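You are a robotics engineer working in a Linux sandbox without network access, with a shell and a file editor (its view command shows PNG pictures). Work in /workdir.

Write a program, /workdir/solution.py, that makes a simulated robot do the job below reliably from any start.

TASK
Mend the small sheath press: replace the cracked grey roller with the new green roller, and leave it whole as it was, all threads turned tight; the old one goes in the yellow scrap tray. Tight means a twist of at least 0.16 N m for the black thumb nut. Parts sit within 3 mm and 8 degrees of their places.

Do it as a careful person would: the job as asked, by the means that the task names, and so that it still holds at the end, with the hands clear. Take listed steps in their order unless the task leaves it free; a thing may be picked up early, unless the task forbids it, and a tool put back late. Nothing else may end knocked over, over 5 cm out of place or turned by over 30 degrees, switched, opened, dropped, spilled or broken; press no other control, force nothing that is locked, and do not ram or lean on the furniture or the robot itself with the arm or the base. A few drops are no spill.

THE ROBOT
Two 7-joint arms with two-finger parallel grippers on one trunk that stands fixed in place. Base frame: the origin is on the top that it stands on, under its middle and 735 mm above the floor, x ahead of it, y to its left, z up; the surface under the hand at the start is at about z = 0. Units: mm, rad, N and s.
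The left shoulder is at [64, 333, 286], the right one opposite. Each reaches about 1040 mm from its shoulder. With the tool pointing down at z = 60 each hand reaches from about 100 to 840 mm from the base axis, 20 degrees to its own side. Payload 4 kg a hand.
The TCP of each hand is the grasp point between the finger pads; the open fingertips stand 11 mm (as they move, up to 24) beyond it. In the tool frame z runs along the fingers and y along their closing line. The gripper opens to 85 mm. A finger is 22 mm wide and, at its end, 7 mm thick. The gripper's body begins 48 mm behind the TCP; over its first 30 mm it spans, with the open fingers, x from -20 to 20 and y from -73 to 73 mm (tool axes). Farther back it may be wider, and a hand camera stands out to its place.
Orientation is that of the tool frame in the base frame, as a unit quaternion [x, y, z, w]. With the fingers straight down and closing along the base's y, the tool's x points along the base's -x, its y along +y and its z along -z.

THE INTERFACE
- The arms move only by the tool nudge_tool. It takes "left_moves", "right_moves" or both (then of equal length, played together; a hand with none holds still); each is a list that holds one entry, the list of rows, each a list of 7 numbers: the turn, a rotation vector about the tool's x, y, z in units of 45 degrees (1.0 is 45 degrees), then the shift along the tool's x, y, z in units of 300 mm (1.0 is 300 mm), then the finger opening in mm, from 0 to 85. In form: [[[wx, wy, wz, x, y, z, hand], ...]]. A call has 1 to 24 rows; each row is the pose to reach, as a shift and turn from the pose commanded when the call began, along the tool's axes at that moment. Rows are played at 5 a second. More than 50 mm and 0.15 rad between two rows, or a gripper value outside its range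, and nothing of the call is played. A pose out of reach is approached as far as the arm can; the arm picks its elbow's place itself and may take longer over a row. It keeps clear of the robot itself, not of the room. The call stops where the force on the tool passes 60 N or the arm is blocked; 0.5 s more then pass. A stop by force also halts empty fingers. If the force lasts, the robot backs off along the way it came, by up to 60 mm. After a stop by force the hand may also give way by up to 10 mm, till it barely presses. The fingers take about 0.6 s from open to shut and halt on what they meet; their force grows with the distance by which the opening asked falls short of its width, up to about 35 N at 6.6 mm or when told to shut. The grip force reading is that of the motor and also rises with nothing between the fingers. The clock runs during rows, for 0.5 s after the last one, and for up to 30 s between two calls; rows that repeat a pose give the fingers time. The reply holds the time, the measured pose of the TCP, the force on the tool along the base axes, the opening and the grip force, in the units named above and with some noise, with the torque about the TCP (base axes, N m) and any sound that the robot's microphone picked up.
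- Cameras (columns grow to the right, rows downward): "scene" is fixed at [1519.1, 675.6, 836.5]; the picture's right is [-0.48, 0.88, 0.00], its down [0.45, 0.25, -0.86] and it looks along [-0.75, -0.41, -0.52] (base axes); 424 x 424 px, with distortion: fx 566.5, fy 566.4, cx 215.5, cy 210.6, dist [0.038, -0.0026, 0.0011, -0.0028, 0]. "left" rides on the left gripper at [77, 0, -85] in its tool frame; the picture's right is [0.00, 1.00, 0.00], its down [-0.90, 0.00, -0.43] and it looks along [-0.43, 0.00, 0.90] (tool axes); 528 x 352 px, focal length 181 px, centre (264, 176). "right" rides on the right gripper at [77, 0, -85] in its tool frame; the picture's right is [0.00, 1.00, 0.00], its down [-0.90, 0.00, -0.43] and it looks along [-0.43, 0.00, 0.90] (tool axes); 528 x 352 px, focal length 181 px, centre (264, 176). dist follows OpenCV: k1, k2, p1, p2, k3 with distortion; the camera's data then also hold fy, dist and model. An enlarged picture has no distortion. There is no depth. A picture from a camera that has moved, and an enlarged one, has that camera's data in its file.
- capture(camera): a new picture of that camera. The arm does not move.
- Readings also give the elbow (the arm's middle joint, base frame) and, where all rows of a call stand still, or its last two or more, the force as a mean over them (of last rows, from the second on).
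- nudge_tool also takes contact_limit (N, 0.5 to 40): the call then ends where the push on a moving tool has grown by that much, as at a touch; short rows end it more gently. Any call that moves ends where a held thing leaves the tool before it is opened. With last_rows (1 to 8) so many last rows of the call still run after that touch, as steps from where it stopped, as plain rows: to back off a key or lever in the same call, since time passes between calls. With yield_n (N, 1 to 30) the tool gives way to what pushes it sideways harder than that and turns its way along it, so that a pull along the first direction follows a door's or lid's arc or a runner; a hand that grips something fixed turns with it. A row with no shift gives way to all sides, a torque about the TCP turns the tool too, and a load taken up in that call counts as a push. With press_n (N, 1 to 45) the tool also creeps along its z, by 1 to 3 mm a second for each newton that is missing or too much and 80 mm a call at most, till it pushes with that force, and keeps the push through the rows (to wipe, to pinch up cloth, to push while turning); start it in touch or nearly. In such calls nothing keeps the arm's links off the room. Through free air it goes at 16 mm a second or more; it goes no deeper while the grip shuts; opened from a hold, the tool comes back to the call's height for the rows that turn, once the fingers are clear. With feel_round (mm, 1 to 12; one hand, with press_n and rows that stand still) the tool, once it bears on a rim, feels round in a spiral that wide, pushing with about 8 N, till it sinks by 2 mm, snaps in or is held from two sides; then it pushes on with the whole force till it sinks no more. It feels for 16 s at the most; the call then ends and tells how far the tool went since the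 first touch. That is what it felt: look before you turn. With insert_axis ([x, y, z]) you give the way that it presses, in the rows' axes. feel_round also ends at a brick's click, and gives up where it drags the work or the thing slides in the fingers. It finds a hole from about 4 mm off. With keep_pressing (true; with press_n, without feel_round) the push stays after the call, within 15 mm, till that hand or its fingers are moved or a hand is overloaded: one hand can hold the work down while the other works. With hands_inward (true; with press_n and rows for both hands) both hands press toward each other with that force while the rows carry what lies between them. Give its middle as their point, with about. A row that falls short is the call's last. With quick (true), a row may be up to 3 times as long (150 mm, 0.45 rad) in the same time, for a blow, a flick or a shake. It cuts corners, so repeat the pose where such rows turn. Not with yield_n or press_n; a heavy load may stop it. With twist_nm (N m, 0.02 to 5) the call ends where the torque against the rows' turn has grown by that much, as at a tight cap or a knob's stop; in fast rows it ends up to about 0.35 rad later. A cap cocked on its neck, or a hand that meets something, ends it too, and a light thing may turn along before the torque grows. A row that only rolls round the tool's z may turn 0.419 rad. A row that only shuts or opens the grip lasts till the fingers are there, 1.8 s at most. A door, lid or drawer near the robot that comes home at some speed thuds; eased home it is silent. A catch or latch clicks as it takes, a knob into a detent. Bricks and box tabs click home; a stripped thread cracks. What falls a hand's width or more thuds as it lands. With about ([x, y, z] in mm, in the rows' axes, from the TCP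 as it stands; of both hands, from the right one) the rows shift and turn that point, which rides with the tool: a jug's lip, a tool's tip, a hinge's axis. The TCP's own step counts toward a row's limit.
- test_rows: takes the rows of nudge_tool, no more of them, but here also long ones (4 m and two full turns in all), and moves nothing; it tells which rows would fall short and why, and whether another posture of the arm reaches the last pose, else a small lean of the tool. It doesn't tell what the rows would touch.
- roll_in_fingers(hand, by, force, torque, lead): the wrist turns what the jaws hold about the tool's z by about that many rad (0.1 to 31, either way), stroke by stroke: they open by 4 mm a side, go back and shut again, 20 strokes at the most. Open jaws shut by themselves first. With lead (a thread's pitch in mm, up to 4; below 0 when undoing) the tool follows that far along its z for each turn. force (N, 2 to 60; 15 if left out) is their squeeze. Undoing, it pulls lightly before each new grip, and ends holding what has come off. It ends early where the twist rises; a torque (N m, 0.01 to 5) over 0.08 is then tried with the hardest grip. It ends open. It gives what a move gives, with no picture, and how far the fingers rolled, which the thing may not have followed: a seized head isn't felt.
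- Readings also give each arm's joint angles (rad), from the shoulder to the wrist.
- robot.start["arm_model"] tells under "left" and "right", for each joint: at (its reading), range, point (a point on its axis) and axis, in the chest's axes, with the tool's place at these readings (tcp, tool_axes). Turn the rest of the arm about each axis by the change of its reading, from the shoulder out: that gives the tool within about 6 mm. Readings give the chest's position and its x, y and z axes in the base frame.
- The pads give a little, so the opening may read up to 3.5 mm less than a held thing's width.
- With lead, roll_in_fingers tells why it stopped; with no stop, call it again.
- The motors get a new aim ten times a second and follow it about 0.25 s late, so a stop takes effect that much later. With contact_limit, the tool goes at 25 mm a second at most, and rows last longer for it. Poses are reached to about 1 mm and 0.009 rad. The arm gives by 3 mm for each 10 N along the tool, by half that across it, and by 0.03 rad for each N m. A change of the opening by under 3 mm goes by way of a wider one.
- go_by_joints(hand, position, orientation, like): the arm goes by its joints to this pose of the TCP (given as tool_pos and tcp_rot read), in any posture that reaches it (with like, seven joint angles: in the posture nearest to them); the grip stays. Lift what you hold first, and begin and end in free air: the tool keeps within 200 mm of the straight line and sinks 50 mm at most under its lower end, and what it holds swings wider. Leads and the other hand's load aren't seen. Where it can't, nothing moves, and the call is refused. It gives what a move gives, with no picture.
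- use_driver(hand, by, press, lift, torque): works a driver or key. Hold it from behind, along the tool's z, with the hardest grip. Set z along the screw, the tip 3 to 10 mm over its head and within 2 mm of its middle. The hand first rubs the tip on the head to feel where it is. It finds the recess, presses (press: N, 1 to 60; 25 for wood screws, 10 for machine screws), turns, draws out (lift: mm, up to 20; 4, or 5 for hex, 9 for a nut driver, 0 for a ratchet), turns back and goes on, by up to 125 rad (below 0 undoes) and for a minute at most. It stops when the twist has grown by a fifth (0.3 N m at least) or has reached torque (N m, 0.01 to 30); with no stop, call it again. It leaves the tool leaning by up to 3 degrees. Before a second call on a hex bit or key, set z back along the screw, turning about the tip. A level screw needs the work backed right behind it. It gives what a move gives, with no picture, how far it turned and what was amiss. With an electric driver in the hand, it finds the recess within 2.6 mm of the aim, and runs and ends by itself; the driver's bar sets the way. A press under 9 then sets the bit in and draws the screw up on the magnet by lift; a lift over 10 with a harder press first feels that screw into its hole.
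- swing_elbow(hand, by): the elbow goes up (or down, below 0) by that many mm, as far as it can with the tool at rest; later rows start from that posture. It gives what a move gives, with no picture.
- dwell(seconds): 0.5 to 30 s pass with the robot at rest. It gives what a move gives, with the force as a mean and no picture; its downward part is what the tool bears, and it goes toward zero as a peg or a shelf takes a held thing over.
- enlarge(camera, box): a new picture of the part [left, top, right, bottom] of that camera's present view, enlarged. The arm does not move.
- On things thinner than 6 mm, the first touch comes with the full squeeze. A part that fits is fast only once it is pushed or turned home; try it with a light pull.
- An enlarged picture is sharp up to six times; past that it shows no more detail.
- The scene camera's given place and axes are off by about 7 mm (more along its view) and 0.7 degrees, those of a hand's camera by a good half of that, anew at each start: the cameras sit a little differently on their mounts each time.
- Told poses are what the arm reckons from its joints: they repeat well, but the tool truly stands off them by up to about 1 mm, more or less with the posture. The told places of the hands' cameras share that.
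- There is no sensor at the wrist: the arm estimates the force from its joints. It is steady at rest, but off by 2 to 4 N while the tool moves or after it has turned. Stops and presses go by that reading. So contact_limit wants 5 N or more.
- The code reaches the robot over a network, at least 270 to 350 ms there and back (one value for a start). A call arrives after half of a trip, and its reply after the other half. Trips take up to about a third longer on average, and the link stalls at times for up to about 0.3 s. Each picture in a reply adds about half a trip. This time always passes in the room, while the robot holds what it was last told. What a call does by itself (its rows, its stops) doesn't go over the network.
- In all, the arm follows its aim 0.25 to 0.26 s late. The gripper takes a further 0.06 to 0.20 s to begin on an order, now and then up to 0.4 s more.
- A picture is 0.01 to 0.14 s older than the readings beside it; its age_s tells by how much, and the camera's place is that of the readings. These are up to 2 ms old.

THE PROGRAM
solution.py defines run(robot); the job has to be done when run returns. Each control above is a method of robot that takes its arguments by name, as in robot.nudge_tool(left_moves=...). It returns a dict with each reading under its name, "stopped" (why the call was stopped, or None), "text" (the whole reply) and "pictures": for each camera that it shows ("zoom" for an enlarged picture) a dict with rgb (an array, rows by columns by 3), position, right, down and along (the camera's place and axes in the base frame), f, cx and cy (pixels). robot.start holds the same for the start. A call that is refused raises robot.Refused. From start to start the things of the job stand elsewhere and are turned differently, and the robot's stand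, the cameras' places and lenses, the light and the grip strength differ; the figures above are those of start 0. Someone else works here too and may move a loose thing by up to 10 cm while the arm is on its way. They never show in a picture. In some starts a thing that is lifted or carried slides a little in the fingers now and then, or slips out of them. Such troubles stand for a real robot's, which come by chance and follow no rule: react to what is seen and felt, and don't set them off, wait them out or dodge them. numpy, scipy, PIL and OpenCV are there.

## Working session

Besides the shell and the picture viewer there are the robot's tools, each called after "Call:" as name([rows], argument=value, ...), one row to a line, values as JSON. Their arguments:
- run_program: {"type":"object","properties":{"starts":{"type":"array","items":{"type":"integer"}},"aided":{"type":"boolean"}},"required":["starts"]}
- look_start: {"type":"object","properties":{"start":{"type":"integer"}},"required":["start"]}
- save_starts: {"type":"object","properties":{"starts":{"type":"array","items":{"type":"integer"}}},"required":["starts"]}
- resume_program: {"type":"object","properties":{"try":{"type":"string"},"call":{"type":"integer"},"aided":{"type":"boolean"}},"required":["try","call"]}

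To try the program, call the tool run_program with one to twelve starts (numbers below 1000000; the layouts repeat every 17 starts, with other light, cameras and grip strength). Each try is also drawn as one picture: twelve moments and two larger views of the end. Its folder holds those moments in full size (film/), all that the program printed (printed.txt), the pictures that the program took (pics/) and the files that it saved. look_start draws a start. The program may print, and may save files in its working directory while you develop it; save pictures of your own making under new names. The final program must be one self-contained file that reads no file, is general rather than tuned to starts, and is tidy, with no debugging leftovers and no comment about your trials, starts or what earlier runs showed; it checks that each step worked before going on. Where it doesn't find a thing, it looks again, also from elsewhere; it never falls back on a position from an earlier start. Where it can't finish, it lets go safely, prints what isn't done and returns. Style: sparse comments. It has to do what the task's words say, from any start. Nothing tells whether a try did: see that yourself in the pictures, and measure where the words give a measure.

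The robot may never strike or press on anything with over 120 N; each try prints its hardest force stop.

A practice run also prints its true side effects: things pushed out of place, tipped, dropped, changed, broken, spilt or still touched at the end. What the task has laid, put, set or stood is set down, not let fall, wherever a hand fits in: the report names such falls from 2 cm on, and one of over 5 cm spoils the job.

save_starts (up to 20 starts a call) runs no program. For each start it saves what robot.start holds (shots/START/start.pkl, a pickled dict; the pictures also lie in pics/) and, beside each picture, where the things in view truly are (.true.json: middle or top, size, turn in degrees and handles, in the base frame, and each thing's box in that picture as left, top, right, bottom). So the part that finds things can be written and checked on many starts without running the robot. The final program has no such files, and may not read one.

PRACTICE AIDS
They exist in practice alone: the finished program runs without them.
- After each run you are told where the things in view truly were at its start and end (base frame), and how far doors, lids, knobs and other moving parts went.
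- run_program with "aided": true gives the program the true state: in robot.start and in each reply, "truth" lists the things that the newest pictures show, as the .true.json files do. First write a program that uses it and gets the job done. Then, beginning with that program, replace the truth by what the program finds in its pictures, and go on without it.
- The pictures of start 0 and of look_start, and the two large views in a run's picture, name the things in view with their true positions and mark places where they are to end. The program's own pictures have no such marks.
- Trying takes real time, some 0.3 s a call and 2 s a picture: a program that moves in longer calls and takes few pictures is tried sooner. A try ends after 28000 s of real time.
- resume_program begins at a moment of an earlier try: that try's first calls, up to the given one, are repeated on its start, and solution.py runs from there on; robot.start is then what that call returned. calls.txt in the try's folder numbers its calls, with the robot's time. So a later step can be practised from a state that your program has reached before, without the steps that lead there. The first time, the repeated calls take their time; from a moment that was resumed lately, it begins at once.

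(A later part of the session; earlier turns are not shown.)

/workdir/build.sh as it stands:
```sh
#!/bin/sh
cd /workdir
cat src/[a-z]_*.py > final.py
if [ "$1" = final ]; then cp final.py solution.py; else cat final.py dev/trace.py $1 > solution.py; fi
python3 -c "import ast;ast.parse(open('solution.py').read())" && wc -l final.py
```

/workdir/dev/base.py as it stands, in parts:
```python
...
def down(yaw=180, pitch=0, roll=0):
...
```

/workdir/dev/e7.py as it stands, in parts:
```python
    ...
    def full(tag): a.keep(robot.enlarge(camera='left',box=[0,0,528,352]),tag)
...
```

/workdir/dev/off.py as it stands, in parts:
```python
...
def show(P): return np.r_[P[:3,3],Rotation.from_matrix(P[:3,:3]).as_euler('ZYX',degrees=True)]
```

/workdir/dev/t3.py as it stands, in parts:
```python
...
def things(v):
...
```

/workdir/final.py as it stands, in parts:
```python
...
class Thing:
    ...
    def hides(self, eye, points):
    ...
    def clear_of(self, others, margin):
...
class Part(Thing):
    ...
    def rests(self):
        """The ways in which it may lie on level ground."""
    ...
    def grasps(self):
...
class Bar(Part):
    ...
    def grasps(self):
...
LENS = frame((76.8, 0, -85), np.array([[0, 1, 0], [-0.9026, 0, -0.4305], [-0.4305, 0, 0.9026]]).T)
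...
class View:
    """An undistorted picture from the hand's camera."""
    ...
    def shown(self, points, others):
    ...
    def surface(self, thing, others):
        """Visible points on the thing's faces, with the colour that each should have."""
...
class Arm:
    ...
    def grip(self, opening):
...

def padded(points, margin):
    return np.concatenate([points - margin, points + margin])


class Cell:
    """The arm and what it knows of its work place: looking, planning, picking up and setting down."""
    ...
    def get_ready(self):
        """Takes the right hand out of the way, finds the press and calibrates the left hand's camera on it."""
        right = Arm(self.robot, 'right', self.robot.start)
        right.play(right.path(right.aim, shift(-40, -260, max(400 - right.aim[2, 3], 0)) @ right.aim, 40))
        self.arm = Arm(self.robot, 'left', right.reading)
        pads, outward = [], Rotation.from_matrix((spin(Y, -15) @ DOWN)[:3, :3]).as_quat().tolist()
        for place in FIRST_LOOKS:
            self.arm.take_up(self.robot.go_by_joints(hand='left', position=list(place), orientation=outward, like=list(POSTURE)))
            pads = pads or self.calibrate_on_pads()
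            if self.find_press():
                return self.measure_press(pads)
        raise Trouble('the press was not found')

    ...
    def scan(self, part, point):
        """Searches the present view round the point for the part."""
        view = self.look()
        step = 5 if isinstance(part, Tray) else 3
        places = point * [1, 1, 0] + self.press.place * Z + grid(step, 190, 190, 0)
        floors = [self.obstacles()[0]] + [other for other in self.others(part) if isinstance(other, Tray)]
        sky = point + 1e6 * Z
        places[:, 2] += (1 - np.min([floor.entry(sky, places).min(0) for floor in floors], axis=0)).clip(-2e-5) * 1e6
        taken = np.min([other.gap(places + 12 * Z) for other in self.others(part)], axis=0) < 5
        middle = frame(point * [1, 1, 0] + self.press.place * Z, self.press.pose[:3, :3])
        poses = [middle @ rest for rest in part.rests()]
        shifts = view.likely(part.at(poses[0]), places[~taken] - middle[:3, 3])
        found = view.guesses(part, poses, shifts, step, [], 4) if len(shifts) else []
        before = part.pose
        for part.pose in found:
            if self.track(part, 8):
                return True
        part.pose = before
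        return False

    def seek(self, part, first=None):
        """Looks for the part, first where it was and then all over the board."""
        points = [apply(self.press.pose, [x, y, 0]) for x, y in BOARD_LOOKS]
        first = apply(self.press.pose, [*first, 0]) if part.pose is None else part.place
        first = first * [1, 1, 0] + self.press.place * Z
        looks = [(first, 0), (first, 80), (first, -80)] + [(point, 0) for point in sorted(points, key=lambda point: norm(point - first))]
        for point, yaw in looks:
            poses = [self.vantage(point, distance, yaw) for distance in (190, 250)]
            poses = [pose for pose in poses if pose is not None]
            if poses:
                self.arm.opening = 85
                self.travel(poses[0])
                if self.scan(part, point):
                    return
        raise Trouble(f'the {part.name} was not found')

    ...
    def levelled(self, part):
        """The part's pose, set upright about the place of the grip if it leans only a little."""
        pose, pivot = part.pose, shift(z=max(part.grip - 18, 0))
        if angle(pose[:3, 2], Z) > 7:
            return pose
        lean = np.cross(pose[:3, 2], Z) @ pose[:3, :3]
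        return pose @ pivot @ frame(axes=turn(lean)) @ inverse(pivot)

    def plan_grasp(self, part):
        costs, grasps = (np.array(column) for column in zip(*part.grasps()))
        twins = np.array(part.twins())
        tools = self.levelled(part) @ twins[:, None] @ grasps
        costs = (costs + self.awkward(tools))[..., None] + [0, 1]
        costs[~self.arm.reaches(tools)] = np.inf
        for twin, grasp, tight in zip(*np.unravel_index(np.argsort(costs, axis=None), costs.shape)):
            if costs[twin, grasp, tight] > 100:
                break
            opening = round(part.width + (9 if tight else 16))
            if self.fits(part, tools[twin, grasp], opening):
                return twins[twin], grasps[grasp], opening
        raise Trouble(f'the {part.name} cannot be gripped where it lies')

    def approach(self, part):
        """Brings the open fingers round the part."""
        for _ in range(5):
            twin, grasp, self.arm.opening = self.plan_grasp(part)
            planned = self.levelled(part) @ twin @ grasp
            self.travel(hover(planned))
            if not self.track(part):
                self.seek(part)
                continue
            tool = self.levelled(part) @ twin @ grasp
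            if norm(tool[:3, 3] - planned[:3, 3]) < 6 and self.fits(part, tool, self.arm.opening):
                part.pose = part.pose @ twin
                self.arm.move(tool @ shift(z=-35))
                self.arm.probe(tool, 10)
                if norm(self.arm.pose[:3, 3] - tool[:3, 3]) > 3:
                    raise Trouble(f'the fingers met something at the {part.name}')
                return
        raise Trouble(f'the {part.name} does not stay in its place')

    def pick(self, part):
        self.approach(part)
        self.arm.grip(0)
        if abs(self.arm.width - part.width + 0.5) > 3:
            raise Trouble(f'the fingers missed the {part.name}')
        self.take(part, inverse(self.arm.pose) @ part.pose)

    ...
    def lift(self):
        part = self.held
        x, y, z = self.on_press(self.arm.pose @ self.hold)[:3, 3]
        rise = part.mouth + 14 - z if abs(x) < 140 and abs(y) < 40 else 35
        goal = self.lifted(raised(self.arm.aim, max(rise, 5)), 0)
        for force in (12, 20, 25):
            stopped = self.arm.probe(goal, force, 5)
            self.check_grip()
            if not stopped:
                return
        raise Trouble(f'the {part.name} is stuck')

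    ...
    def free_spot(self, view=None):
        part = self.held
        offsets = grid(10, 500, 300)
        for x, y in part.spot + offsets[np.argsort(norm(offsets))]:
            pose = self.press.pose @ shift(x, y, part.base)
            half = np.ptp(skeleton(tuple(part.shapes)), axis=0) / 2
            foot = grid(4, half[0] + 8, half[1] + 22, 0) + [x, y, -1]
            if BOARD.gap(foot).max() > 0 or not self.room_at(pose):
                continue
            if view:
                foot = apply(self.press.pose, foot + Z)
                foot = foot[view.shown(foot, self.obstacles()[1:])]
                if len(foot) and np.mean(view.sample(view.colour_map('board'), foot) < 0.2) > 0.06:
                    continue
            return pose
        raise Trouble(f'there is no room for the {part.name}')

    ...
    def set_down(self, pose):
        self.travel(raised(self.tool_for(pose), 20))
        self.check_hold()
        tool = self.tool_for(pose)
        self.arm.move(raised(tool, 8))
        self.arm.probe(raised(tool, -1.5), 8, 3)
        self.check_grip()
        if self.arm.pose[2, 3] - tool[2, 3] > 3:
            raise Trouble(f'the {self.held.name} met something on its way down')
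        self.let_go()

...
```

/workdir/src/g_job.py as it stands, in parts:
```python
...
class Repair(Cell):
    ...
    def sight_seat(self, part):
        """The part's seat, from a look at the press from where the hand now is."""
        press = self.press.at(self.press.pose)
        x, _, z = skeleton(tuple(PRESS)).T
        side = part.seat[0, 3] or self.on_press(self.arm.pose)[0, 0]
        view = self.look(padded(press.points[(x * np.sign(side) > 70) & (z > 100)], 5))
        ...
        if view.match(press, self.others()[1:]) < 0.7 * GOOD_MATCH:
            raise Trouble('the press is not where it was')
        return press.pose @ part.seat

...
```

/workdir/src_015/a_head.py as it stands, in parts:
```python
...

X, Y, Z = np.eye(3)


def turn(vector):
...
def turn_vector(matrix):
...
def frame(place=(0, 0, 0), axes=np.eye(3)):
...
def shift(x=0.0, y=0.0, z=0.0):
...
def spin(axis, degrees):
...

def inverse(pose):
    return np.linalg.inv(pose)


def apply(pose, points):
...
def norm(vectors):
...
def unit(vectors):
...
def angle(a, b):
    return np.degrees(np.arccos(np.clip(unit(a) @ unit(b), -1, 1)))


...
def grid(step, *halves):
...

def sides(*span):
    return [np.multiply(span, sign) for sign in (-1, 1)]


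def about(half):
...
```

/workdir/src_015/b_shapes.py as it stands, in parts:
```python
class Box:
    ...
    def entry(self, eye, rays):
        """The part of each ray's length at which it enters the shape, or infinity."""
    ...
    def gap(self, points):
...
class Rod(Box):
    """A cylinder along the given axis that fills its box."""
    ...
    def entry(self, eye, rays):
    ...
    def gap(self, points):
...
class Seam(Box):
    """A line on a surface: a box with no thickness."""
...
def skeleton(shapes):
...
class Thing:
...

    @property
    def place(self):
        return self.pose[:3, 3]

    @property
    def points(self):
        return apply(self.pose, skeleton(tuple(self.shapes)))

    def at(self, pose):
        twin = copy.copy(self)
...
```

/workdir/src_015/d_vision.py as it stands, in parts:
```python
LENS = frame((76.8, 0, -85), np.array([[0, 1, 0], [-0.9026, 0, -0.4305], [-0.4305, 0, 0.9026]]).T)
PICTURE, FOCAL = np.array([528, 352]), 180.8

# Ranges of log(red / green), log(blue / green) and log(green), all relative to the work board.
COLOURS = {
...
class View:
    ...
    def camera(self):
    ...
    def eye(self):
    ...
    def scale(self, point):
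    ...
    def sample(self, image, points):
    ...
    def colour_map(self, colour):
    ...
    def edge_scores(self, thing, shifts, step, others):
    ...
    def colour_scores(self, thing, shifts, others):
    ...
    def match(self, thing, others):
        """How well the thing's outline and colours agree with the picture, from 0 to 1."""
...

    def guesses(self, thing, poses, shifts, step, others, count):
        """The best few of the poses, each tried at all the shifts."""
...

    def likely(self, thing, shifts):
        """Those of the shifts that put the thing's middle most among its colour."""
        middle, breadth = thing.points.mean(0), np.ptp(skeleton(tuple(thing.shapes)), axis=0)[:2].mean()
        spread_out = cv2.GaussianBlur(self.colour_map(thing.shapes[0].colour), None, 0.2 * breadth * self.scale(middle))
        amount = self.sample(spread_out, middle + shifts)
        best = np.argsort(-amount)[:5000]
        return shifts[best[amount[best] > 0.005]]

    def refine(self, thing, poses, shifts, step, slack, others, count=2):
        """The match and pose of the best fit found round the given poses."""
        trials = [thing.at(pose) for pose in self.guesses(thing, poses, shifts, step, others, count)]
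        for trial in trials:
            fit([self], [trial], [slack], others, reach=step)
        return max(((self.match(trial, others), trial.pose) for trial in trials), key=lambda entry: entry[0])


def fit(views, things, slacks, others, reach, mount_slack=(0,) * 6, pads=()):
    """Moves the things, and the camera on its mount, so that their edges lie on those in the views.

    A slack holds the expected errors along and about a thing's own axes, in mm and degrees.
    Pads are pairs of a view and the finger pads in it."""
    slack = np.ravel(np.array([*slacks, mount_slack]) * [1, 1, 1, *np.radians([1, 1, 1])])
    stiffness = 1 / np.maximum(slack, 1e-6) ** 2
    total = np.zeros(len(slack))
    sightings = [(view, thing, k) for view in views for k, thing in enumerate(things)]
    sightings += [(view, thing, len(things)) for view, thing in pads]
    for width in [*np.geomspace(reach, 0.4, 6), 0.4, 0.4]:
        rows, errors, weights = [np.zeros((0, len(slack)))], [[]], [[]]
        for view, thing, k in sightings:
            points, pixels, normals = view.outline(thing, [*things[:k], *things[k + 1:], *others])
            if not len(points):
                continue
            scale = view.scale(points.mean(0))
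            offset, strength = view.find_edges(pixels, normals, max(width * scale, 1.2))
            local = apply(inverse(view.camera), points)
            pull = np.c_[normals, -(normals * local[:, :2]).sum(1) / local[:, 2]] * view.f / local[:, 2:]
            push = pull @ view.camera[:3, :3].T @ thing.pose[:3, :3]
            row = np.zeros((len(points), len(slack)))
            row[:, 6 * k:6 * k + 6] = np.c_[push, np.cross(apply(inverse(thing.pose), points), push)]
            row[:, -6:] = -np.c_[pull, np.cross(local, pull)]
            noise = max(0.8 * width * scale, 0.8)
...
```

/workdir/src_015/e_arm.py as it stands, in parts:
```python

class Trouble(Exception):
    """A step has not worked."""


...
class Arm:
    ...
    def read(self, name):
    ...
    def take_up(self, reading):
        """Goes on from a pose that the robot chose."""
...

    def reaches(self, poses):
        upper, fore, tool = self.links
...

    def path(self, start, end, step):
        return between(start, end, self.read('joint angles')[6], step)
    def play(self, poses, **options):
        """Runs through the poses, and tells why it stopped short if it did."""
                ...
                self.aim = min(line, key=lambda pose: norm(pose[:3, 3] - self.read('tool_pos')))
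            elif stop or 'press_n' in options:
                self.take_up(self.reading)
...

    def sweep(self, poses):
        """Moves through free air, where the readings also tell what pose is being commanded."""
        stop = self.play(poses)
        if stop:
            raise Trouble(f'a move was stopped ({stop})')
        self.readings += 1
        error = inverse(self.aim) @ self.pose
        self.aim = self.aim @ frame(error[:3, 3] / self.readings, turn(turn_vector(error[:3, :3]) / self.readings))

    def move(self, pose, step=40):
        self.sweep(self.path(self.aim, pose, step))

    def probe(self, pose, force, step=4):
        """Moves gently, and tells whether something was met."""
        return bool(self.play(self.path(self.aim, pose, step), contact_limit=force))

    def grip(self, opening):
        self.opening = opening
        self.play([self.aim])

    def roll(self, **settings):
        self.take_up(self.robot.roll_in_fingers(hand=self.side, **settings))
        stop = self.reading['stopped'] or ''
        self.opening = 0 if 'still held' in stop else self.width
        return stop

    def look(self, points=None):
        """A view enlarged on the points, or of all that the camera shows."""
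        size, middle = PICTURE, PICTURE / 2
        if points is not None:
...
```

```bash
cd /workdir && cp -r src src_017 && python3 - <<'E'
import re
p='src/a_head.py'; s=open(p).read()
s=s.replace("X, Y, Z = np.eye(3)\n","X, Y, Z = np.eye(3)\nCHANCE = np.random.default_rng(0)\n")
s=s.replace('''def inverse(pose):''','''def turn_about(point, vector):
    return frame(point, turn(vector)) @ frame(-np.asarray(point))


def raised(pose, by):
    return shift(z=by) @ pose


def inverse(pose):''')
s=s.replace('''    return np.degrees(np.arccos(np.clip(unit(a) @ unit(b), -1, 1)))''','''    return np.degrees(np.arccos(np.clip((unit(a) * unit(b)).sum(-1), -1, 1)))''')
s=s.replace('''def sides(*span):''','''def padded(points, margin):
    return np.concatenate([points - margin, points + margin])


def sides(*span):''')
open(p,'w').write(s)

p='src/b_shapes.py'; s=open(p).read()
s=s.replace('''    def at(self, pose):''','''    @property
    def size(self):
        return np.ptp(skeleton(tuple(self.shapes)), axis=0)

    @property
    def middle(self):
        return apply(self.pose, skeleton(tuple(self.shapes)).min(0) + self.size / 2)

    def at(self, pose):''')
open(p,'w').write(s)
E
cat > src/c_models.py <<'E'


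# The press's frame has its origin on the work board, x along the rollers and the feed table towards +y.
STUD_X, SLOT_X, STUD_TOP, FRAME_TOP = 115, 78, 172, 117.7
PRESS = (
    [Box(x, y, (12, FRAME_TOP), 'blue') for x in sides(72.2, 83.8) for y in sides(12, 31.8)]
    + [Box(x, y, (102, FRAME_TOP), 'blue') for x in sides(84.2, 104.2) for y in sides(22.3, 31.8)]
    + [Box(x, about(31.8), (102, FRAME_TOP), 'blue') for x in sides(104.2, 125.8)]
    + [Box(about(109), about(49.8), (0, 12), 'blue'), Box(about(71), (24, 74), (74.6, 75.6), 'steel')]
    + [Rod(2, 4, (FRAME_TOP, STUD_TOP), at=(x, 0, 0), bevel=1) for x in about(STUD_X)]
    + [Rod(0, 20, about(66), 'steel', at=(0, 0, 56), bevel=1.5)]
)
FITTED_PARTS = (
    [Box(about(132), about(13), (151.5, 161.5), 'steel'), Rod(0, 20, about(66), 'grey', at=(0, 0, 96))]
    + [Rod(2, 14.6, (167, 178), 'black', at=(x, 0, 0)) for x in about(STUD_X)]
)
BOARD = Box((-415, 385), (-136, 199), (-12, 0), 'board')
GROUND = [BOARD, Box((-500, 600), (-300, 210), (-40, -12))]
CHOCKS_AND_AXLE = [Box(about(120), about(62), (0, 12)), Rod(0, 10, (-134, -84), at=(0, 0, 56))]
PEGS = [Box(x, y, (0, 22)) for x in ((278, 286), (306, 314)) for y in sides(73, 81)]
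CRANK_CIRCLE = [Rod(0, 48, (-182, -126), at=(0, 0, 56))]
LEAFLET_EDGE = -150
LEAFLET = [Box((-220, 400), (LEAFLET_EDGE - 25 * k - 40, LEAFLET_EDGE - 25 * k), (90 * k - 12, 90 * k + 78)) for k in range(3)]
DOWN = spin(X, 180)
MOST_LEAN = 57


def fingertip(opening):
    return np.interp(opening, [0, 20, 30, 45, 60, 72, 85], [23.7, 23.8, 23.4, 21.6, 18.7, 15.5, 10.9])


@functools.lru_cache(None)
def hand(opening):
    half, tip = opening / 2, fingertip(opening)
    boxes = [(about(11), y, (tip - 37.3, tip - 3)) for y in sides(half, half + 6.6)]
    boxes += [(about(8), y, (tip - 3, tip)) for y in sides(half, half + 6.6)]
    boxes += [(about(7.5), y, (tip - 37.3, tip - 8)) for y in sides(half + 6.6, half + 14)]
    boxes += [(about(14), y, (-48, tip - 36)) for y in sides(half + 3, half + 31)]
    boxes += [(about(20), about(73), (-80, -48)), (about(42), about(45), (-300, -62)), ((40, 100), about(25), (-120, -72))]
    return Thing([Box(*limits, sharp=False) for limits in boxes], np.eye(4))


def pad_seams(opening):
    half, tip = opening / 2, fingertip(opening)
    seams = []
    for sign in (-1, 1):
        inner, rubber, outer = sign * (half + np.array([0, 1.6, 6.6]))
        seams += [Seam((x, x), (y, y), (tip - 37.3, tip - 5)) for x, y in ((11, rubber), (11, outer), (-10.9, inner))]
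        seams += [Seam(about(7), (inner, inner), (tip, tip)), Seam((11, 11), (rubber, outer), (tip - 37.3, tip - 37.3))]
    return seams


def lean_of(tools):
    return angle(tools[..., :3, 2], -Z)


def lowest_of_hand(tools, opening):
    up = tools[..., 2, :3]
    return tools[..., 2, 3] + np.min([np.minimum(up * box.low, up * box.high).sum(-1) for box in hand(round(opening)).shapes], axis=0)


class Part(Thing):
    """A loose thing, which has its z up when it is upright.

    It is gripped along its y, where it is `width` wide, at the height `contact`, with the TCP `depth` short of that.
    On the way down to its seat it first meets the press with its origin at the height `mouth`."""

    width = thickness = contact = depth = offset = 0
    fitting_lean, turn_step = 12, 20
    slack = (3, 3, 1, 1.5, 1.5, 0)
    topples = [np.eye(4)]
    leans, alongs, asides, shallows, crosswise = range(-180, 180, 5), [0], range(-6, 7, 3), (-3, 0, 3), [0]

    def __init__(self, name, seat=None, spot=None, hint=(0, 0)):
        self.name, self.seat, self.spot = name, seat, spot
        self.pose, self.sure, self.hint, self.misses = None, False, hint, 0
        self.rests = [raised(pose, -self.at(pose).points[:, 2].min()) for pose in self.topples]
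        choices = np.array(list(itertools.product(self.leans, self.alongs, self.asides, self.shallows, self.crosswise)))
        self.grasps = np.array([self.grasp(*choice) for choice in choices])
        self.widths = np.where(choices[:, 4], self.thickness, self.width)
        self.regrasps = np.full(len(choices), 4)
        for rest in reversed(self.rests):
            tools = rest @ self.grasps
            self.regrasps[(lean_of(tools) < MOST_LEAN) & (lowest_of_hand(tools, self.width) > 0.5)] = 1 + self.quarter_turns(rest)
        self.regrasps[self.suits_fitting(self.grasps)] = 0
        self.costs = 10 * self.regrasps + abs(choices) @ [1 / 20, 1 / 14, 1 / 4, 1 / 3, 0]

    @staticmethod
    def quarter_turns(rest):
        return round(angle(rest[:3, 2], Z) / 90)

    def grasp(self, lean=0, along=0, aside=0, shallow=0, crosswise=0):
        """A pose of the tool in its frame."""
        return (shift(self.offset + along, 0, self.contact) @ spin(Z, crosswise) @ spin(Y, lean)
                @ shift(aside, 0, self.depth + shallow) @ DOWN)

    def suits_fitting(self, grasps):
        return (lean_of(grasps) < self.fitting_lean) & (abs(grasps[..., 1, 1]) > 0.9)

    def twins(self):
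        """The changes of its frame that leave it looking the same."""
        return [np.eye(4), spin(Z, 180)]

    def guises(self):
        return [self.at(self.pose)]

    def level_poses(self):
        """The ways in which it may lie on level ground."""
        return [spin(Z, yaw) @ rest for rest in self.rests for yaw in range(0, 180, self.turn_step)]

    def attitudes(self, slanted=0):
        """Its level poses and so many slanted ones for each, all round its present middle."""
        centred = frame(-self.at(np.eye(4)).middle)
        slants = [np.zeros(3)] + [None] * slanted
        return [frame(self.middle, turn(CHANCE.normal(0, 0.35, 3) if slant is None else slant) @ pose[:3, :3]) @ centred
                for pose in self.level_poses() for slant in slants]

    def way_in(self):
        """Its poses on the way to its seat, each with the height above it at which it counts as stuck."""
        return [(shift(z=self.mouth - self.seat[2, 3] + 5), 0), (shift(z=-1.5), 5.5)]


class Nut(Part):
    shapes = [Rod(2, 14.65, (-3, 8), 'black', bore=4), Rod(2, 9, (-8, -3), 'black', bore=4)]
    width, contact, depth, mouth = 29.5, 2.5, 16, STUD_TOP + 8
    topples = [spin(Y, tip) for tip in (0, 90, -90, 180)]
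    pitch, thread_start = 1.25, 177.6
    threaded = tight = False

    def twins(self):
        return [spin(Z, yaw) for yaw in range(0, 360, 10)]

    def way_in(self):
        return [super().way_in()[0], (shift(z=self.thread_start - self.seat[2, 3] - 2), 6)]


class Spring(Part):
    shapes = [Rod(2, 10.8, about(10), 'red', bore=5, bevel=1)]
    width, contact, depth, mouth = 21.6, 0, 17, 158.3
    topples, leans = Nut.topples[:3], range(-90, 91, 5)

    def twins(self):
        return [spin(X, flip) @ spin(Z, yaw) for flip in (0, 180) for yaw in range(0, 360, 10)]


class Bar(Part):
    shapes = [Box(about(132), about(13), about(4.9), 'steel')] + [Rod(2, 5.2, about(4.9), at=(x, 0, 0)) for x in about(STUD_X)]
    width, contact, depth, mouth = 26, 2.8, 18, STUD_TOP + 5
    slack, turn_step = (3, 3, 1, 2, 0.5, 2), 3
    leans, alongs, asides, shallows = range(-40, 41, 10), range(-80, 41, 20), [0], (0, 2)
    offset = 22  # This brings one of its holes under the camera.


class Block(Part):
    bare = (
        [Box(x, about(15.75), (5.15, 25.9), 'brass') for x in sides(7.1, 10.5)]
        + [Box(about(7.1), about(10.1), (0, 25.9), 'brass'), Rod(2, 3.5, (25.9, 42.3), 'brass')]
    )
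    shapes = sprung = bare + [Rod(2, 11.3, (25.9, 46), 'red', sharp=False)]
    width, thickness, contact, depth, mouth = 31.8, 21.2, 20.2, 18, FRAME_TOP
    slack, turn_step = (3, 3, 1, 4, 4, 5), 15
    topples = Spring.topples + [spin(X, 90), spin(X, -90)]
    leans, asides, shallows, crosswise = range(-150, 151, 5), (-4, 0, 4), (-6, -3, 0, 3), (0, 90)
    spring_seat = shift(z=36)

    def __init__(self, name, seat, spot):
        super().__init__(f'{name} block', seat, spot)
        self.spring = Spring(f'{name} spring', seat @ self.spring_seat, spot)

    def guises(self):
        guises = [self.at(self.pose), self.at(self.pose)]
        guises[0].shapes, guises[1].shapes = self.sprung, self.bare
        return guises

    def way_in(self):
        """Its foot goes in leaning outwards, to pass the roller's shoulder."""
        out = np.sign(self.seat[0, 3])
        lean = turn_about(5 * Z, -out * np.radians(8) * Y)
        return [(shift(z=17) @ lean, 0), (shift(z=4.5) @ lean, 2), (shift(out, 0, 1.5) @ lean, 1.7), (shift(0.5 * out, 0, -1), 5)]


class Roller(Part):
    width, contact, depth, mouth = 40, 0, 14, FRAME_TOP + 10
    slack, turn_step, fitting_lean = (3, 3, 2, 0, 3, 3), 5, 32
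    leans, alongs, asides, shallows = range(-45, 46, 5), range(-45, 46, 15), [0], (0, 3, 5)

    def __init__(self, colour, *places):
        self.shapes = [Rod(0, 19.9, about(66), colour, bevel=1.5), Rod(0, 13, about(71.2)), Rod(0, 9.9, about(83.5))]
        super().__init__(f'{colour} roller', *places)

    def twins(self):
        return [twin @ spin(X, roll) for twin in super().twins() for roll in range(-45, 46, 3)]


class Tray(Part):
    shapes = (
        [Box(about(92), about(107), (0, 4), 'yellow', sharp=False)]
        + [Box(x, about(110), (0, 30), 'yellow') for x in sides(92, 95)]
        + [Box(about(95), y, (0, 30), 'yellow') for y in sides(107, 110)]
    )
    slack, turn_step, floor = (3, 3, 1, 1.5, 1.5, 5), 4, 4
    leans = asides = shallows = [0]
E
python3 - <<'E'
p='/workdir/src/d_vision.py'; s=open(p).read()
a=s.index("    def guesses(self, thing"); b=s.index("    def likely(self")
s=s[:a]+s[b:]
a=s.index("    def likely(self"); b=s.index("def fit(views")
s=s[:a]+'''    def likely(self, thing, shifts):
        """Those of the shifts that put the thing's middle most among its colour."""
        blur = 0.2 * thing.size[:2].mean() * self.scale(thing.middle)
        amount = self.sample(cv2.GaussianBlur(self.colour_map(thing.shapes[0].colour), None, blur), thing.middle + shifts)
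        best = np.argsort(-amount)[:5000]
        return shifts[best[amount[best] > 0.005]]

    def refine(self, thing, poses, shifts, slack, others, count=2):
        """The match and pose of the best fit found round the given poses."""
        trials = [thing.at(pose) for pose in guesses([self], thing, poses, shifts, 2, others, count)]
        for trial in trials:
            fit([self], [trial], [slack], others, reach=2)
        return max(((self.match(trial, others), trial.pose) for trial in trials), key=lambda entry: entry[0])


def guesses(views, thing, poses, shifts, step, others, count, apart=3):
    """The best few of the poses, each tried at all the shifts, that differ from one another by so many mm."""
    ranked = []
    for pose in poses:
        trial = thing.at(pose)
        scores = sum(view.edge_scores(trial, shifts, step, others) * (0.3 + view.colour_scores(trial, shifts, others))
                     for view in views)
        for _ in range(count):
            best = scores.argmax()
            ranked.append((scores[best], frame(shifts[best]) @ pose))
            scores[norm(shifts - shifts[best]) < max(3 * step, apart)] = -1
    chosen = []
    for _, pose in sorted(ranked, key=lambda entry: -entry[0]):
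        points = thing.at(pose).points[::3]
        if all(thing.at(other).gap(points).max() > apart for other in chosen):
            chosen.append(pose)
        if len(chosen) == count:
            break
    return chosen


def locate(views, part, poses, others, count):
    """Ways in which the part may lie: found in the first view, then moved along that view's rays to suit the second."""
    long = part.size[0] > 100
    for pose in guesses(views[:1], part, poses, grid(2, 14, 14, 0), 2, others, count):
        trial = part.at(pose)
        fit(views[:1], [trial], [LOOSE], others, 2)
        ray, along = unit(trial.middle - views[0].eye), trial.pose[:3, 0]
        tips = np.radians(grid(part.turn_step, 24 * long)) * unit(np.cross(ray, along))
        shifts = grid(2, 60, 20 * long) @ [ray, along]
        trial.pose = guesses(views, trial, [turn_about(trial.middle, tip) @ trial.pose for tip in tips], shifts, 2, others, 1)[0]
        for reach in (3, 1):
            fit(views, [trial], [LOOSE], others, reach)
        yield trial


'''+s[b:]
s=s.replace('''PICTURE, FOCAL = np.array([528, 352]), 180.8
''','''PICTURE, FOCAL = np.array([528, 352]), 180.8
LOOSE = (6, 6, 6, 10, 10, 10)
''')
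open(p,'w').write(s)

p='/workdir/src/e_arm.py'; s=open(p).read()
a=s.index("    def reaches(self"); b=s.index("    def path(self")
s=s[:a]+'''    def strain(self, poses):
        """A cost for poses near the arm's limits, with the elbow up. It is infinite beyond them."""
        upper, fore, tool = self.links
        along = poses[..., :3, 2]
        stretch = poses[..., :3, 3] - tool * along - self.shoulder
        length, out = norm(stretch), unit(stretch)
        slope = np.arccos(np.clip((fore ** 2 + length ** 2 - upper ** 2) / (2 * fore * length), -1, 1))[..., None]
        bend = angle(out * np.cos(slope) + unit(out * out[..., 2:] - Z) * np.sin(slope), along)
        spare = upper + fore - length
        cost = np.maximum(35 - spare, 0) / 8 + np.maximum(20 - bend, 0) / 10 + np.maximum(bend - 98, 0) / 5
        return np.where((length > 247) & (spare > 13) & (bend < 110), cost, np.inf)

    def reaches(self, poses):
        return np.isfinite(self.strain(np.asarray(poses))).all()

'''+s[b:]
a=s.index("    def sweep(self"); b=s.index("    def probe(self")
s=s[:a]+'''    def sweep(self, poses):
        """Plays poses in free air, where the readings also tell what pose is being commanded."""
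        stop = self.play(poses)
        if not stop:
            self.readings += 1
            error = inverse(self.aim) @ self.pose
            self.aim = self.aim @ frame(error[:3, 3] / self.readings, turn(turn_vector(error[:3, :3]) / self.readings))
        return stop

    def move(self, pose, step=40):
        stop = self.sweep(self.path(self.aim, pose, step))
        if stop:
            raise Trouble(f'a move was stopped ({stop})')

    def home_in(self, pose):
        """Comes down to the pose in short steps, each of which makes up for the error of the last."""
        for height in (12, 8, 4, 0):
            self.move(raised(pose, height), 5)
            self.take_up(self.reading)

    def go_by_joints(self, pose):
        orientation = Rotation.from_matrix(pose[:3, :3]).as_quat().tolist()
        self.take_up(self.robot.go_by_joints(hand=self.side, position=pose[:3, 3].tolist(), orientation=orientation, like=POSTURE))

    def raise_elbow(self):
        if abs(self.read('joint angles')[2]) > 0.9:
            self.take_up(self.robot.swing_elbow(hand=self.side, by=300))

'''+s[b:]
s=s.replace('''

class Trouble(Exception):''','''

POSTURE = [0.5, 0.3, 0.5, 1.3, -0.2, 1.5, 0]


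class Trouble(Exception):''')
s=s.replace("            elif stop or 'press_n' in options:","            elif stop:")
open(p,'w').write(s)
E
cd /workdir && W=200 ./lg 016_start7 | grep -a -n -i -E "roll|##" | head -40; grep -a "left the tool" -A3 runs/015_start2/log.txt | cut -c1-420 | head -12
```

```text
1: 0.0 ## fitting the near nut
22: 851.3 ## fitting the far nut
44: 886.6 ## tightening the near nut
50: 959.7 44 roll_ 0 {'by': 25, 'lead': 1.25, 'torque': 0.3} [464.8 178.4 206.3 122.7 0.2 -0.1] F [3.3, -6.4, -1.9] w 44.7 fingers rolled: 16.581 strokes: 6
53: 1033.7 47 roll_ 0 {'by': 25, 'lead': 1.25, 'torque': 0.3} [464.8 178.7 203.5 119.6 0.5 0.4] F [3.1, -7.9, -0.4] w 44.7 fingers rolled: 16.755 strokes: 6
56: 1059.2 50 roll_ 0 {'by': 25, 'lead': 1.25, 'torque': 0.3} [464.5 178.8 203.3 -82. 0.1 -0.1] F [-1.1, -1.7, -0.2] w 44.7 the twist at the wrist rose to the torque asked for fingers rolled: 2.164 strok
61: 1065.4 ## the near nut has not run down
67: 1084.1 59 roll_ 0 {'by': 25, 'lead': 1.25, 'torque': 0.3} [467. 178. 207.7 -12.3 -0.1 0.] F [-2.1, -1.4, -1.0] w 43.9 the twist at the wrist rose to the torque asked for fingers rolled: 0.017 strokes
72: 1088.3 ## the near nut has not run down
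78: 1107.1 68 roll_ 0 {'by': 25, 'lead': 1.25, 'torque': 0.3} [467.1 177.9 206.7 -16.1 0.1 -0.] F [-0.4, -0.8, -1.2] w 44.7 the twist at the wrist rose to the torque asked for fingers rolled: 0.017 strok
83: 1111.5 ## the near nut has not run down
89: 1130.0 77 roll_ 0 {'by': 25, 'lead': 1.25, 'torque': 0.3} [466.6 178.2 206.4 -11.4 0. 0.2] F [-1.3, 0.8, 0.8] w 44.7 the twist at the wrist rose to the torque asked for fingers rolled: 0.035 strokes:
94: 1134.4 ## the near nut has not run down
100: 1153.4 86 roll_ 0 {'by': 25, 'lead': 1.25, 'torque': 0.3} [466.2 178.5 203.9 -15.7 -0.2 -0.1] F [-1.1, 1.4, -0.5] w 44.7 the twist at the wrist rose to the torque asked for fingers rolled: 0.017 stro
105: 1158.0 ## the near nut has not run down
106: 1158.0 ## not done: tightening the near nut
  282.2   43 nudge 22  [384.4 257.2 252.1  99.5   0.5  -0.1] F [-0.4, -3.8, 1.4] w 0.0 q [ 1.3  1.4  1.2 -1.5] stopped in row 16 (left hand): the held thing left the tool; the commanded pose is now the measured one heard: thud
  282.2 ##   a move was stopped (stopped in row 16 (left hand): the held thing left the tool; the commanded pose is now the measured one)
  282.2 spot [-275.  155.    8.] 0.0
  286.4   44 nudge 14  [305.3 334.8 100.6   0.1   0.1   0.3] F [0.2, -5.0, 2.8] w 0.0 q [0.6 0.8 0.5 0.5] 
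  286.4 ##   the near nut has slipped out
--
  639.0   138 nudge 10 {'contact_limit': 12} [580.1 180.7 167.6   0.3   0.   -0. ] F [-0.3, 0.6, -0.8] w 0.0 q [ 0.3  0.   1.1 -0.3] stopped in row 10 (left hand): the held thing left the tool; the commanded pose is now the measured one
  639.0 ##   the grey roller has slipped out
  640.5   139 nudge 1  [580.1 180.7 167.6   0.3   0.   -0. ] F [-0.1, 0.4, -0.9] w 6.0 q [ 0.3  0.   1.1 -0.3] 
  642.7   140 nudge 6 {'contact_limit': 15} [579.9 180.5 192.9   0.3   0.   -0. ] F [0.5, 0.4, -0.6] w 6.0 q [ 0.3  0.   1.2 -0.3] 
```

```bash
cd /workdir && rm src/g_job.py && cat > src/f_cell.py <<'E'


def hover(tool):
    return raised(tool @ shift(z=-35), 25)


class Cell:
    """The arm, what it knows of its work place, and how it gets about in it."""

    def __init__(self, robot):
        self.robot = robot
        self.arm = self.press = self.facing = None
        self.held = self.hold = self.girth = None
        self.unknown_things = []

    @property
    def parts(self):
        raise NotImplementedError

    def on_press(self, pose):
        return inverse(self.press.pose) @ pose

    def on_board(self, x, y):
        return apply(self.press.pose, [x, y, 0])

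    def over_press(self, part):
        x, y, z = apply(inverse(self.press.pose), part.points).T
        return ((abs(x) < 130) & (abs(y) < 32) & (z > 70)).any()

    def others(self, part=None):
        return [self.press] + [other for other in self.parts if other.pose is not None and other.name != (part and part.name)]

    def obstacles(self, part=None, wary=False):
        """The ground and all that stands on it. To be wary is to avoid also the places where something may be."""
        fixed = [GROUND, CHOCKS_AND_AXLE, PEGS, LEAFLET] + [CRANK_CIRCLE] * wary
        return [Thing(shapes, self.press.pose) for shapes in fixed] + self.others(part) + self.unknown_things * wary

    def awkward(self, tools):
        """A cost for leaning the tool, for turning the wrist far and for straining the arm."""
        yaw = angle(tools[..., :3, 0] * [1, 1, 0], self.facing[:, 0])
        return lean_of(tools) / 8 + yaw / 100 + np.where(yaw > 140, np.inf, 0) + self.arm.strain(tools)

    def free(self, tool, margin):
        if not self.arm.reaches(tool):
            return False
        moving = [hand(round(max(self.arm.width, self.arm.opening))).at(tool)]
        if self.held:
            moving.append(self.held.at(tool @ self.hold))
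        return all(thing.clear_of(self.obstacles(self.held, wary=margin > 4), margin) for thing in moving)

    def lifted(self, tool, height):
        """The pose raised to this height, and moved towards or from the shoulder as far as eases the arm."""
        tool = raised(tool, max(height - self.on_press(tool)[2, 3], 0))
        inward = unit((self.arm.shoulder - tool[:3, 3]) * [1, 1, 0])
        ways = np.arange(-120, 250, 5)
        poses = np.array([frame(inward * way) @ tool for way in ways])
        return poses[np.argmin(self.arm.strain(poses) + abs(ways) / 12)]

    def route(self, goal, lowest):
        """A way up, across and down, as low as is clear of everything."""
        arm = self.arm
        heights = [height for height in (0, 105, 140, 180, 210, 240, 270, 320) if height >= lowest]
        for (margin, least), height in itertools.product(((12, 2), (5, -2)), heights):
            start, end = self.lifted(arm.aim, height), self.lifted(goal, height)
            if not height:
                start, end = arm.aim, goal
            if (all(self.free(pose, margin) for pose in [start] + arm.path(start, end, 15))
                    and all(self.free(pose, least) for pose in arm.path(arm.aim, start, 20) + arm.path(goal, end, 20))):
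                legs = [leg for leg in ((arm.aim, start), (start, end), (end, goal)) if not np.allclose(*leg)]
                return [pose for leg in legs for pose in arm.path(*leg, 30 if self.held else 45)] or [goal]
        raise Trouble('there is no clear way')

    def travel(self, goal, lowest=105):
        self.arm.raise_elbow()
        for _ in range(3):
            far = norm((goal - self.arm.aim)[:2, 3]) > 30
            stop = self.arm.sweep(self.route(goal, lowest * far))
            self.check_grip()
            if not stop:
                return
            if norm(self.arm.read('ft_force')) > 15:
                break
        raise Trouble(f'a move was stopped ({stop})')

    def check_grip(self):
        part = self.held
        if part and self.arm.width < 4:
            part.pose, self.held = self.arm.pose @ self.hold, None
            self.lose(part)
            raise Trouble(f'the {part.name} has slipped out')
        if part and abs(self.arm.width - self.girth) > 5:
            self.girth = self.arm.width
            raise Trouble(f'the {part.name} has turned in the fingers')

    def lose(self, part):
        part.pose, part.sure, part.hint = None, False, self.on_press(part.pose)[:2, 3]
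E
cat > src/g_sight.py <<'E'


FAIR_MATCH, GOOD_MATCH, SURE_MATCH = 0.35, 0.55, 0.78
FIRST_LOOKS = [frame(place) @ spin(Y, -15) @ DOWN for place in ((560, 200, 380), (520, 0, 400), (520, 420, 380))]
BOARD_LOOKS = ((300, 20), (120, 130), (-120, 130), (-300, 20), (-100, -80), (130, -80), (430, 20))


class Lookout(Cell):
    """Finds things with the left hand's camera."""

    def look(self, points=None):
        view = self.arm.look(points)
        if self.held:
            self.held.pose = view.tool @ self.hold
        return view

    def get_ready(self, fitted):
        """Takes the right hand out of the way, finds the press and calibrates the camera on it."""
        right = Arm(self.robot, 'right', self.robot.start)
        right.play(right.path(right.aim, shift(-40, -260, max(400 - right.aim[2, 3], 0)) @ right.aim, 40))
        self.arm = Arm(self.robot, 'left', right.reading)
        pads = []
        for pose in FIRST_LOOKS:
            self.arm.go_by_joints(pose)
            pads = pads or self.calibrate_on_pads()
            if self.find_press() and self.measure_press(fitted, pads):
                return
        raise Trouble('the press was not found')

    def calibrate_on_pads(self):
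        View.mount, pads = np.eye(4), []
        for opening in (45, 85):
            self.arm.grip(opening)
            self.arm.grip(opening)
            for sign in (-1, 1):
                pad = apply(self.arm.pose, [0, sign * (opening / 2 + 3), fingertip(opening) - 18])
                view = self.look(padded(pad[None], 22))
                view.hand = Thing(pad_seams(self.arm.width), view.tool)
                pads.append((view, view.hand))
        shifts = grid(1.5, 13.5, 13.5, 15)
        scores = sum(view.edge_scores(pad, shifts @ view.told[:3, :3].T, 1.5, []) for view, pad in pads)
        View.mount = frame(-shifts[scores.argmax()])
        fit([], [], [], [], 1.5, (3, 3, 3, 0.3, 0.3, 0.3), pads)
        return pads

    def find_press(self):
        view = self.look()
        whole = Thing(PRESS + FITTED_PARTS, shift(*view.tool[:2, 3], 12))
        shifts = view.likely(whole, grid(6, 330, 330, 0))
        if not len(shifts):
            return False
        for pose in guesses([view], whole, [whole.pose @ spin(Z, yaw) for yaw in range(0, 360, 6)], shifts, 6, [], 4, 18):
            zoom = self.look(padded(whole.at(pose).points, 15))
            poses = [pose @ spin(Z, yaw + flip) for yaw in range(-6, 7, 2) for flip in (0, 180)]
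            match, pose = zoom.refine(whole, poses, grid(2, 12, 12, 4), (3, 3, 3, 0, 0, 2), [])
            if match > GOOD_MATCH:
                self.press = Thing(PRESS, pose)
                outward = pose[:3, 0] @ (pose[:3, 3] - self.arm.shoulder) > 0
                self.facing = (pose @ spin(Z, 0 if outward else 180) @ DOWN)[:3, :3]
                return True
        return False

    def measure_press(self, fitted, pads):
        for part in fitted:
            part.pose = self.press.pose @ part.seat
        views = []
        for x, height, yaw in ((0, 280, 90), (0, 280, -90), (0, 280, 0), (STUD_X, 235, 0), (-STUD_X, 235, 0)):
            self.travel(frame(apply(self.press.pose, [x, 0, height]), turn(Z * np.radians(yaw)) @ self.facing))
            near = norm(self.press.points - apply(self.press.pose, [x, 0, 130])) < (60 if x else 200)
            views.append(self.look(padded(self.press.points[near], 25)))
        board = apply(self.press.pose, grid(10, 150, 130, 0) + [0, 50, 0])
        samples = [view.sample(view.rgb, board[view.shown(board, self.others())]) for view in views[:3]]
        View.white = np.median(np.concatenate(samples), axis=0)
        clues = [part for part in fitted if isinstance(part, (Nut, Bar))]
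        rest = [part for part in fitted if part not in clues]
        slacks = [(3, 3, 3, 0, 0, 2)] + [part.slack for part in clues]
        for reach in (3, 1):
            fit(views, [self.press, *clues], slacks, rest, reach, (1, 1, 1, 0.4, 0.4, 0.4), pads)
        for part in fitted:
            part.pose, part.sure = self.press.pose @ part.seat, True
        return min(view.match(self.press, fitted) for view in views) > FAIR_MATCH

    def sight_press(self, x):
        """The press's pose as it shows from where the hand now is, at its end towards x."""
        press, others = self.press.at(self.press.pose), self.others()[1:]
        local = skeleton(tuple(PRESS))
        view = self.look(padded(press.points[(local[:, 0] * np.sign(x) > 70) & (local[:, 2] > 100)], 5))
        fit([view], [press], [(1.5, 1.5, 0.2, 0, 0, 0.05)], others, 1.5)
        if view.match(press, others) < FAIR_MATCH:
            raise Trouble('the press is not where it was')
        return press.pose

    def vantage(self, point, distances, yaw=0, aside=0):
        """A free pose of the tool that shows the point, or None."""
        axis = np.cross(unit((point - self.arm.shoulder) * [1, 1, 0]), Z)
        for distance in distances:
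            poses = np.array([frame(point, turn(axis * np.radians(lean)) @ turn(Z * np.radians(yaw)) @ self.facing)
                              @ shift(aside, 0, -distance) for lean in range(-20, 61, 4)])
            costs = self.awkward(poses)
            for best in np.argsort(costs)[:3]:
                if np.isfinite(costs[best]) and self.free(poses[best], 15):
                    return poses[best]
        return None

    def viewpoint(self, part, views):
        """A pose from which the part is seen well, and from another side than in these views."""
        distances = 110 + 0.4 * part.size.max() + np.array([0, 60, 130])
        poses = [self.vantage(part.middle, distances, yaw, aside) for yaw in range(-90, 91, 45) for aside in (0, 60)]

        def worth(pose):
            eye = (pose @ LENS)[:3, 3]
            hidden = np.any([other.hides(eye, part.points) for other in self.others(part)], axis=0).mean()
            parallax = min([45] + [angle(eye - part.middle, view.eye - part.middle) for view in views])
            return parallax / 45 - 2 * hidden - norm(eye - part.middle) / 500 - self.awkward(pose) / 10

        poses = [pose for pose in poses if pose is not None]
        if not poses:
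            raise Trouble(f'the {part.name} cannot be looked at')
        return max(poses, key=worth)

    def track(self, part):
        """Measures the part where and as it is thought to lie, and tells whether it is there."""
        view = self.look(padded(part.points, 10))
        match, pose = view.refine(part, [part.pose], grid(2, 8, 8, 0), part.slack, self.others(part))
        part.sure = match > GOOD_MATCH
        if part.sure:
            part.pose = pose
        return part.sure

    def credit(self, trial, views):
        """How well a part that lies so explains the views."""
        others, points = self.others(trial), trial.points
        sunk = -min(0, *(other.gap(points).min() for other in self.obstacles(trial)))
        matches = [view.match(trial, others) * min(1, 0.6 + view.shown(points, others).mean()) for view in views]
        return np.mean(matches) - np.ptp(matches) / 4 - max(sunk - 2.5, 0) / 20

    def survey(self, part, first=None):
        """Measures the part from two sides, however it lies about there, and tells whether it is there."""
        views = [first] if first else []
        while len(views) < 2:
            self.travel(self.viewpoint(part, views))
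            views.append(self.look(padded(part.points, 30)))
        others, found = self.others(part), []
        if not first:
            found += locate(views, part, [part.pose @ spin(Y, tilt) for tilt in (-10, 0, 10)], others, 2)
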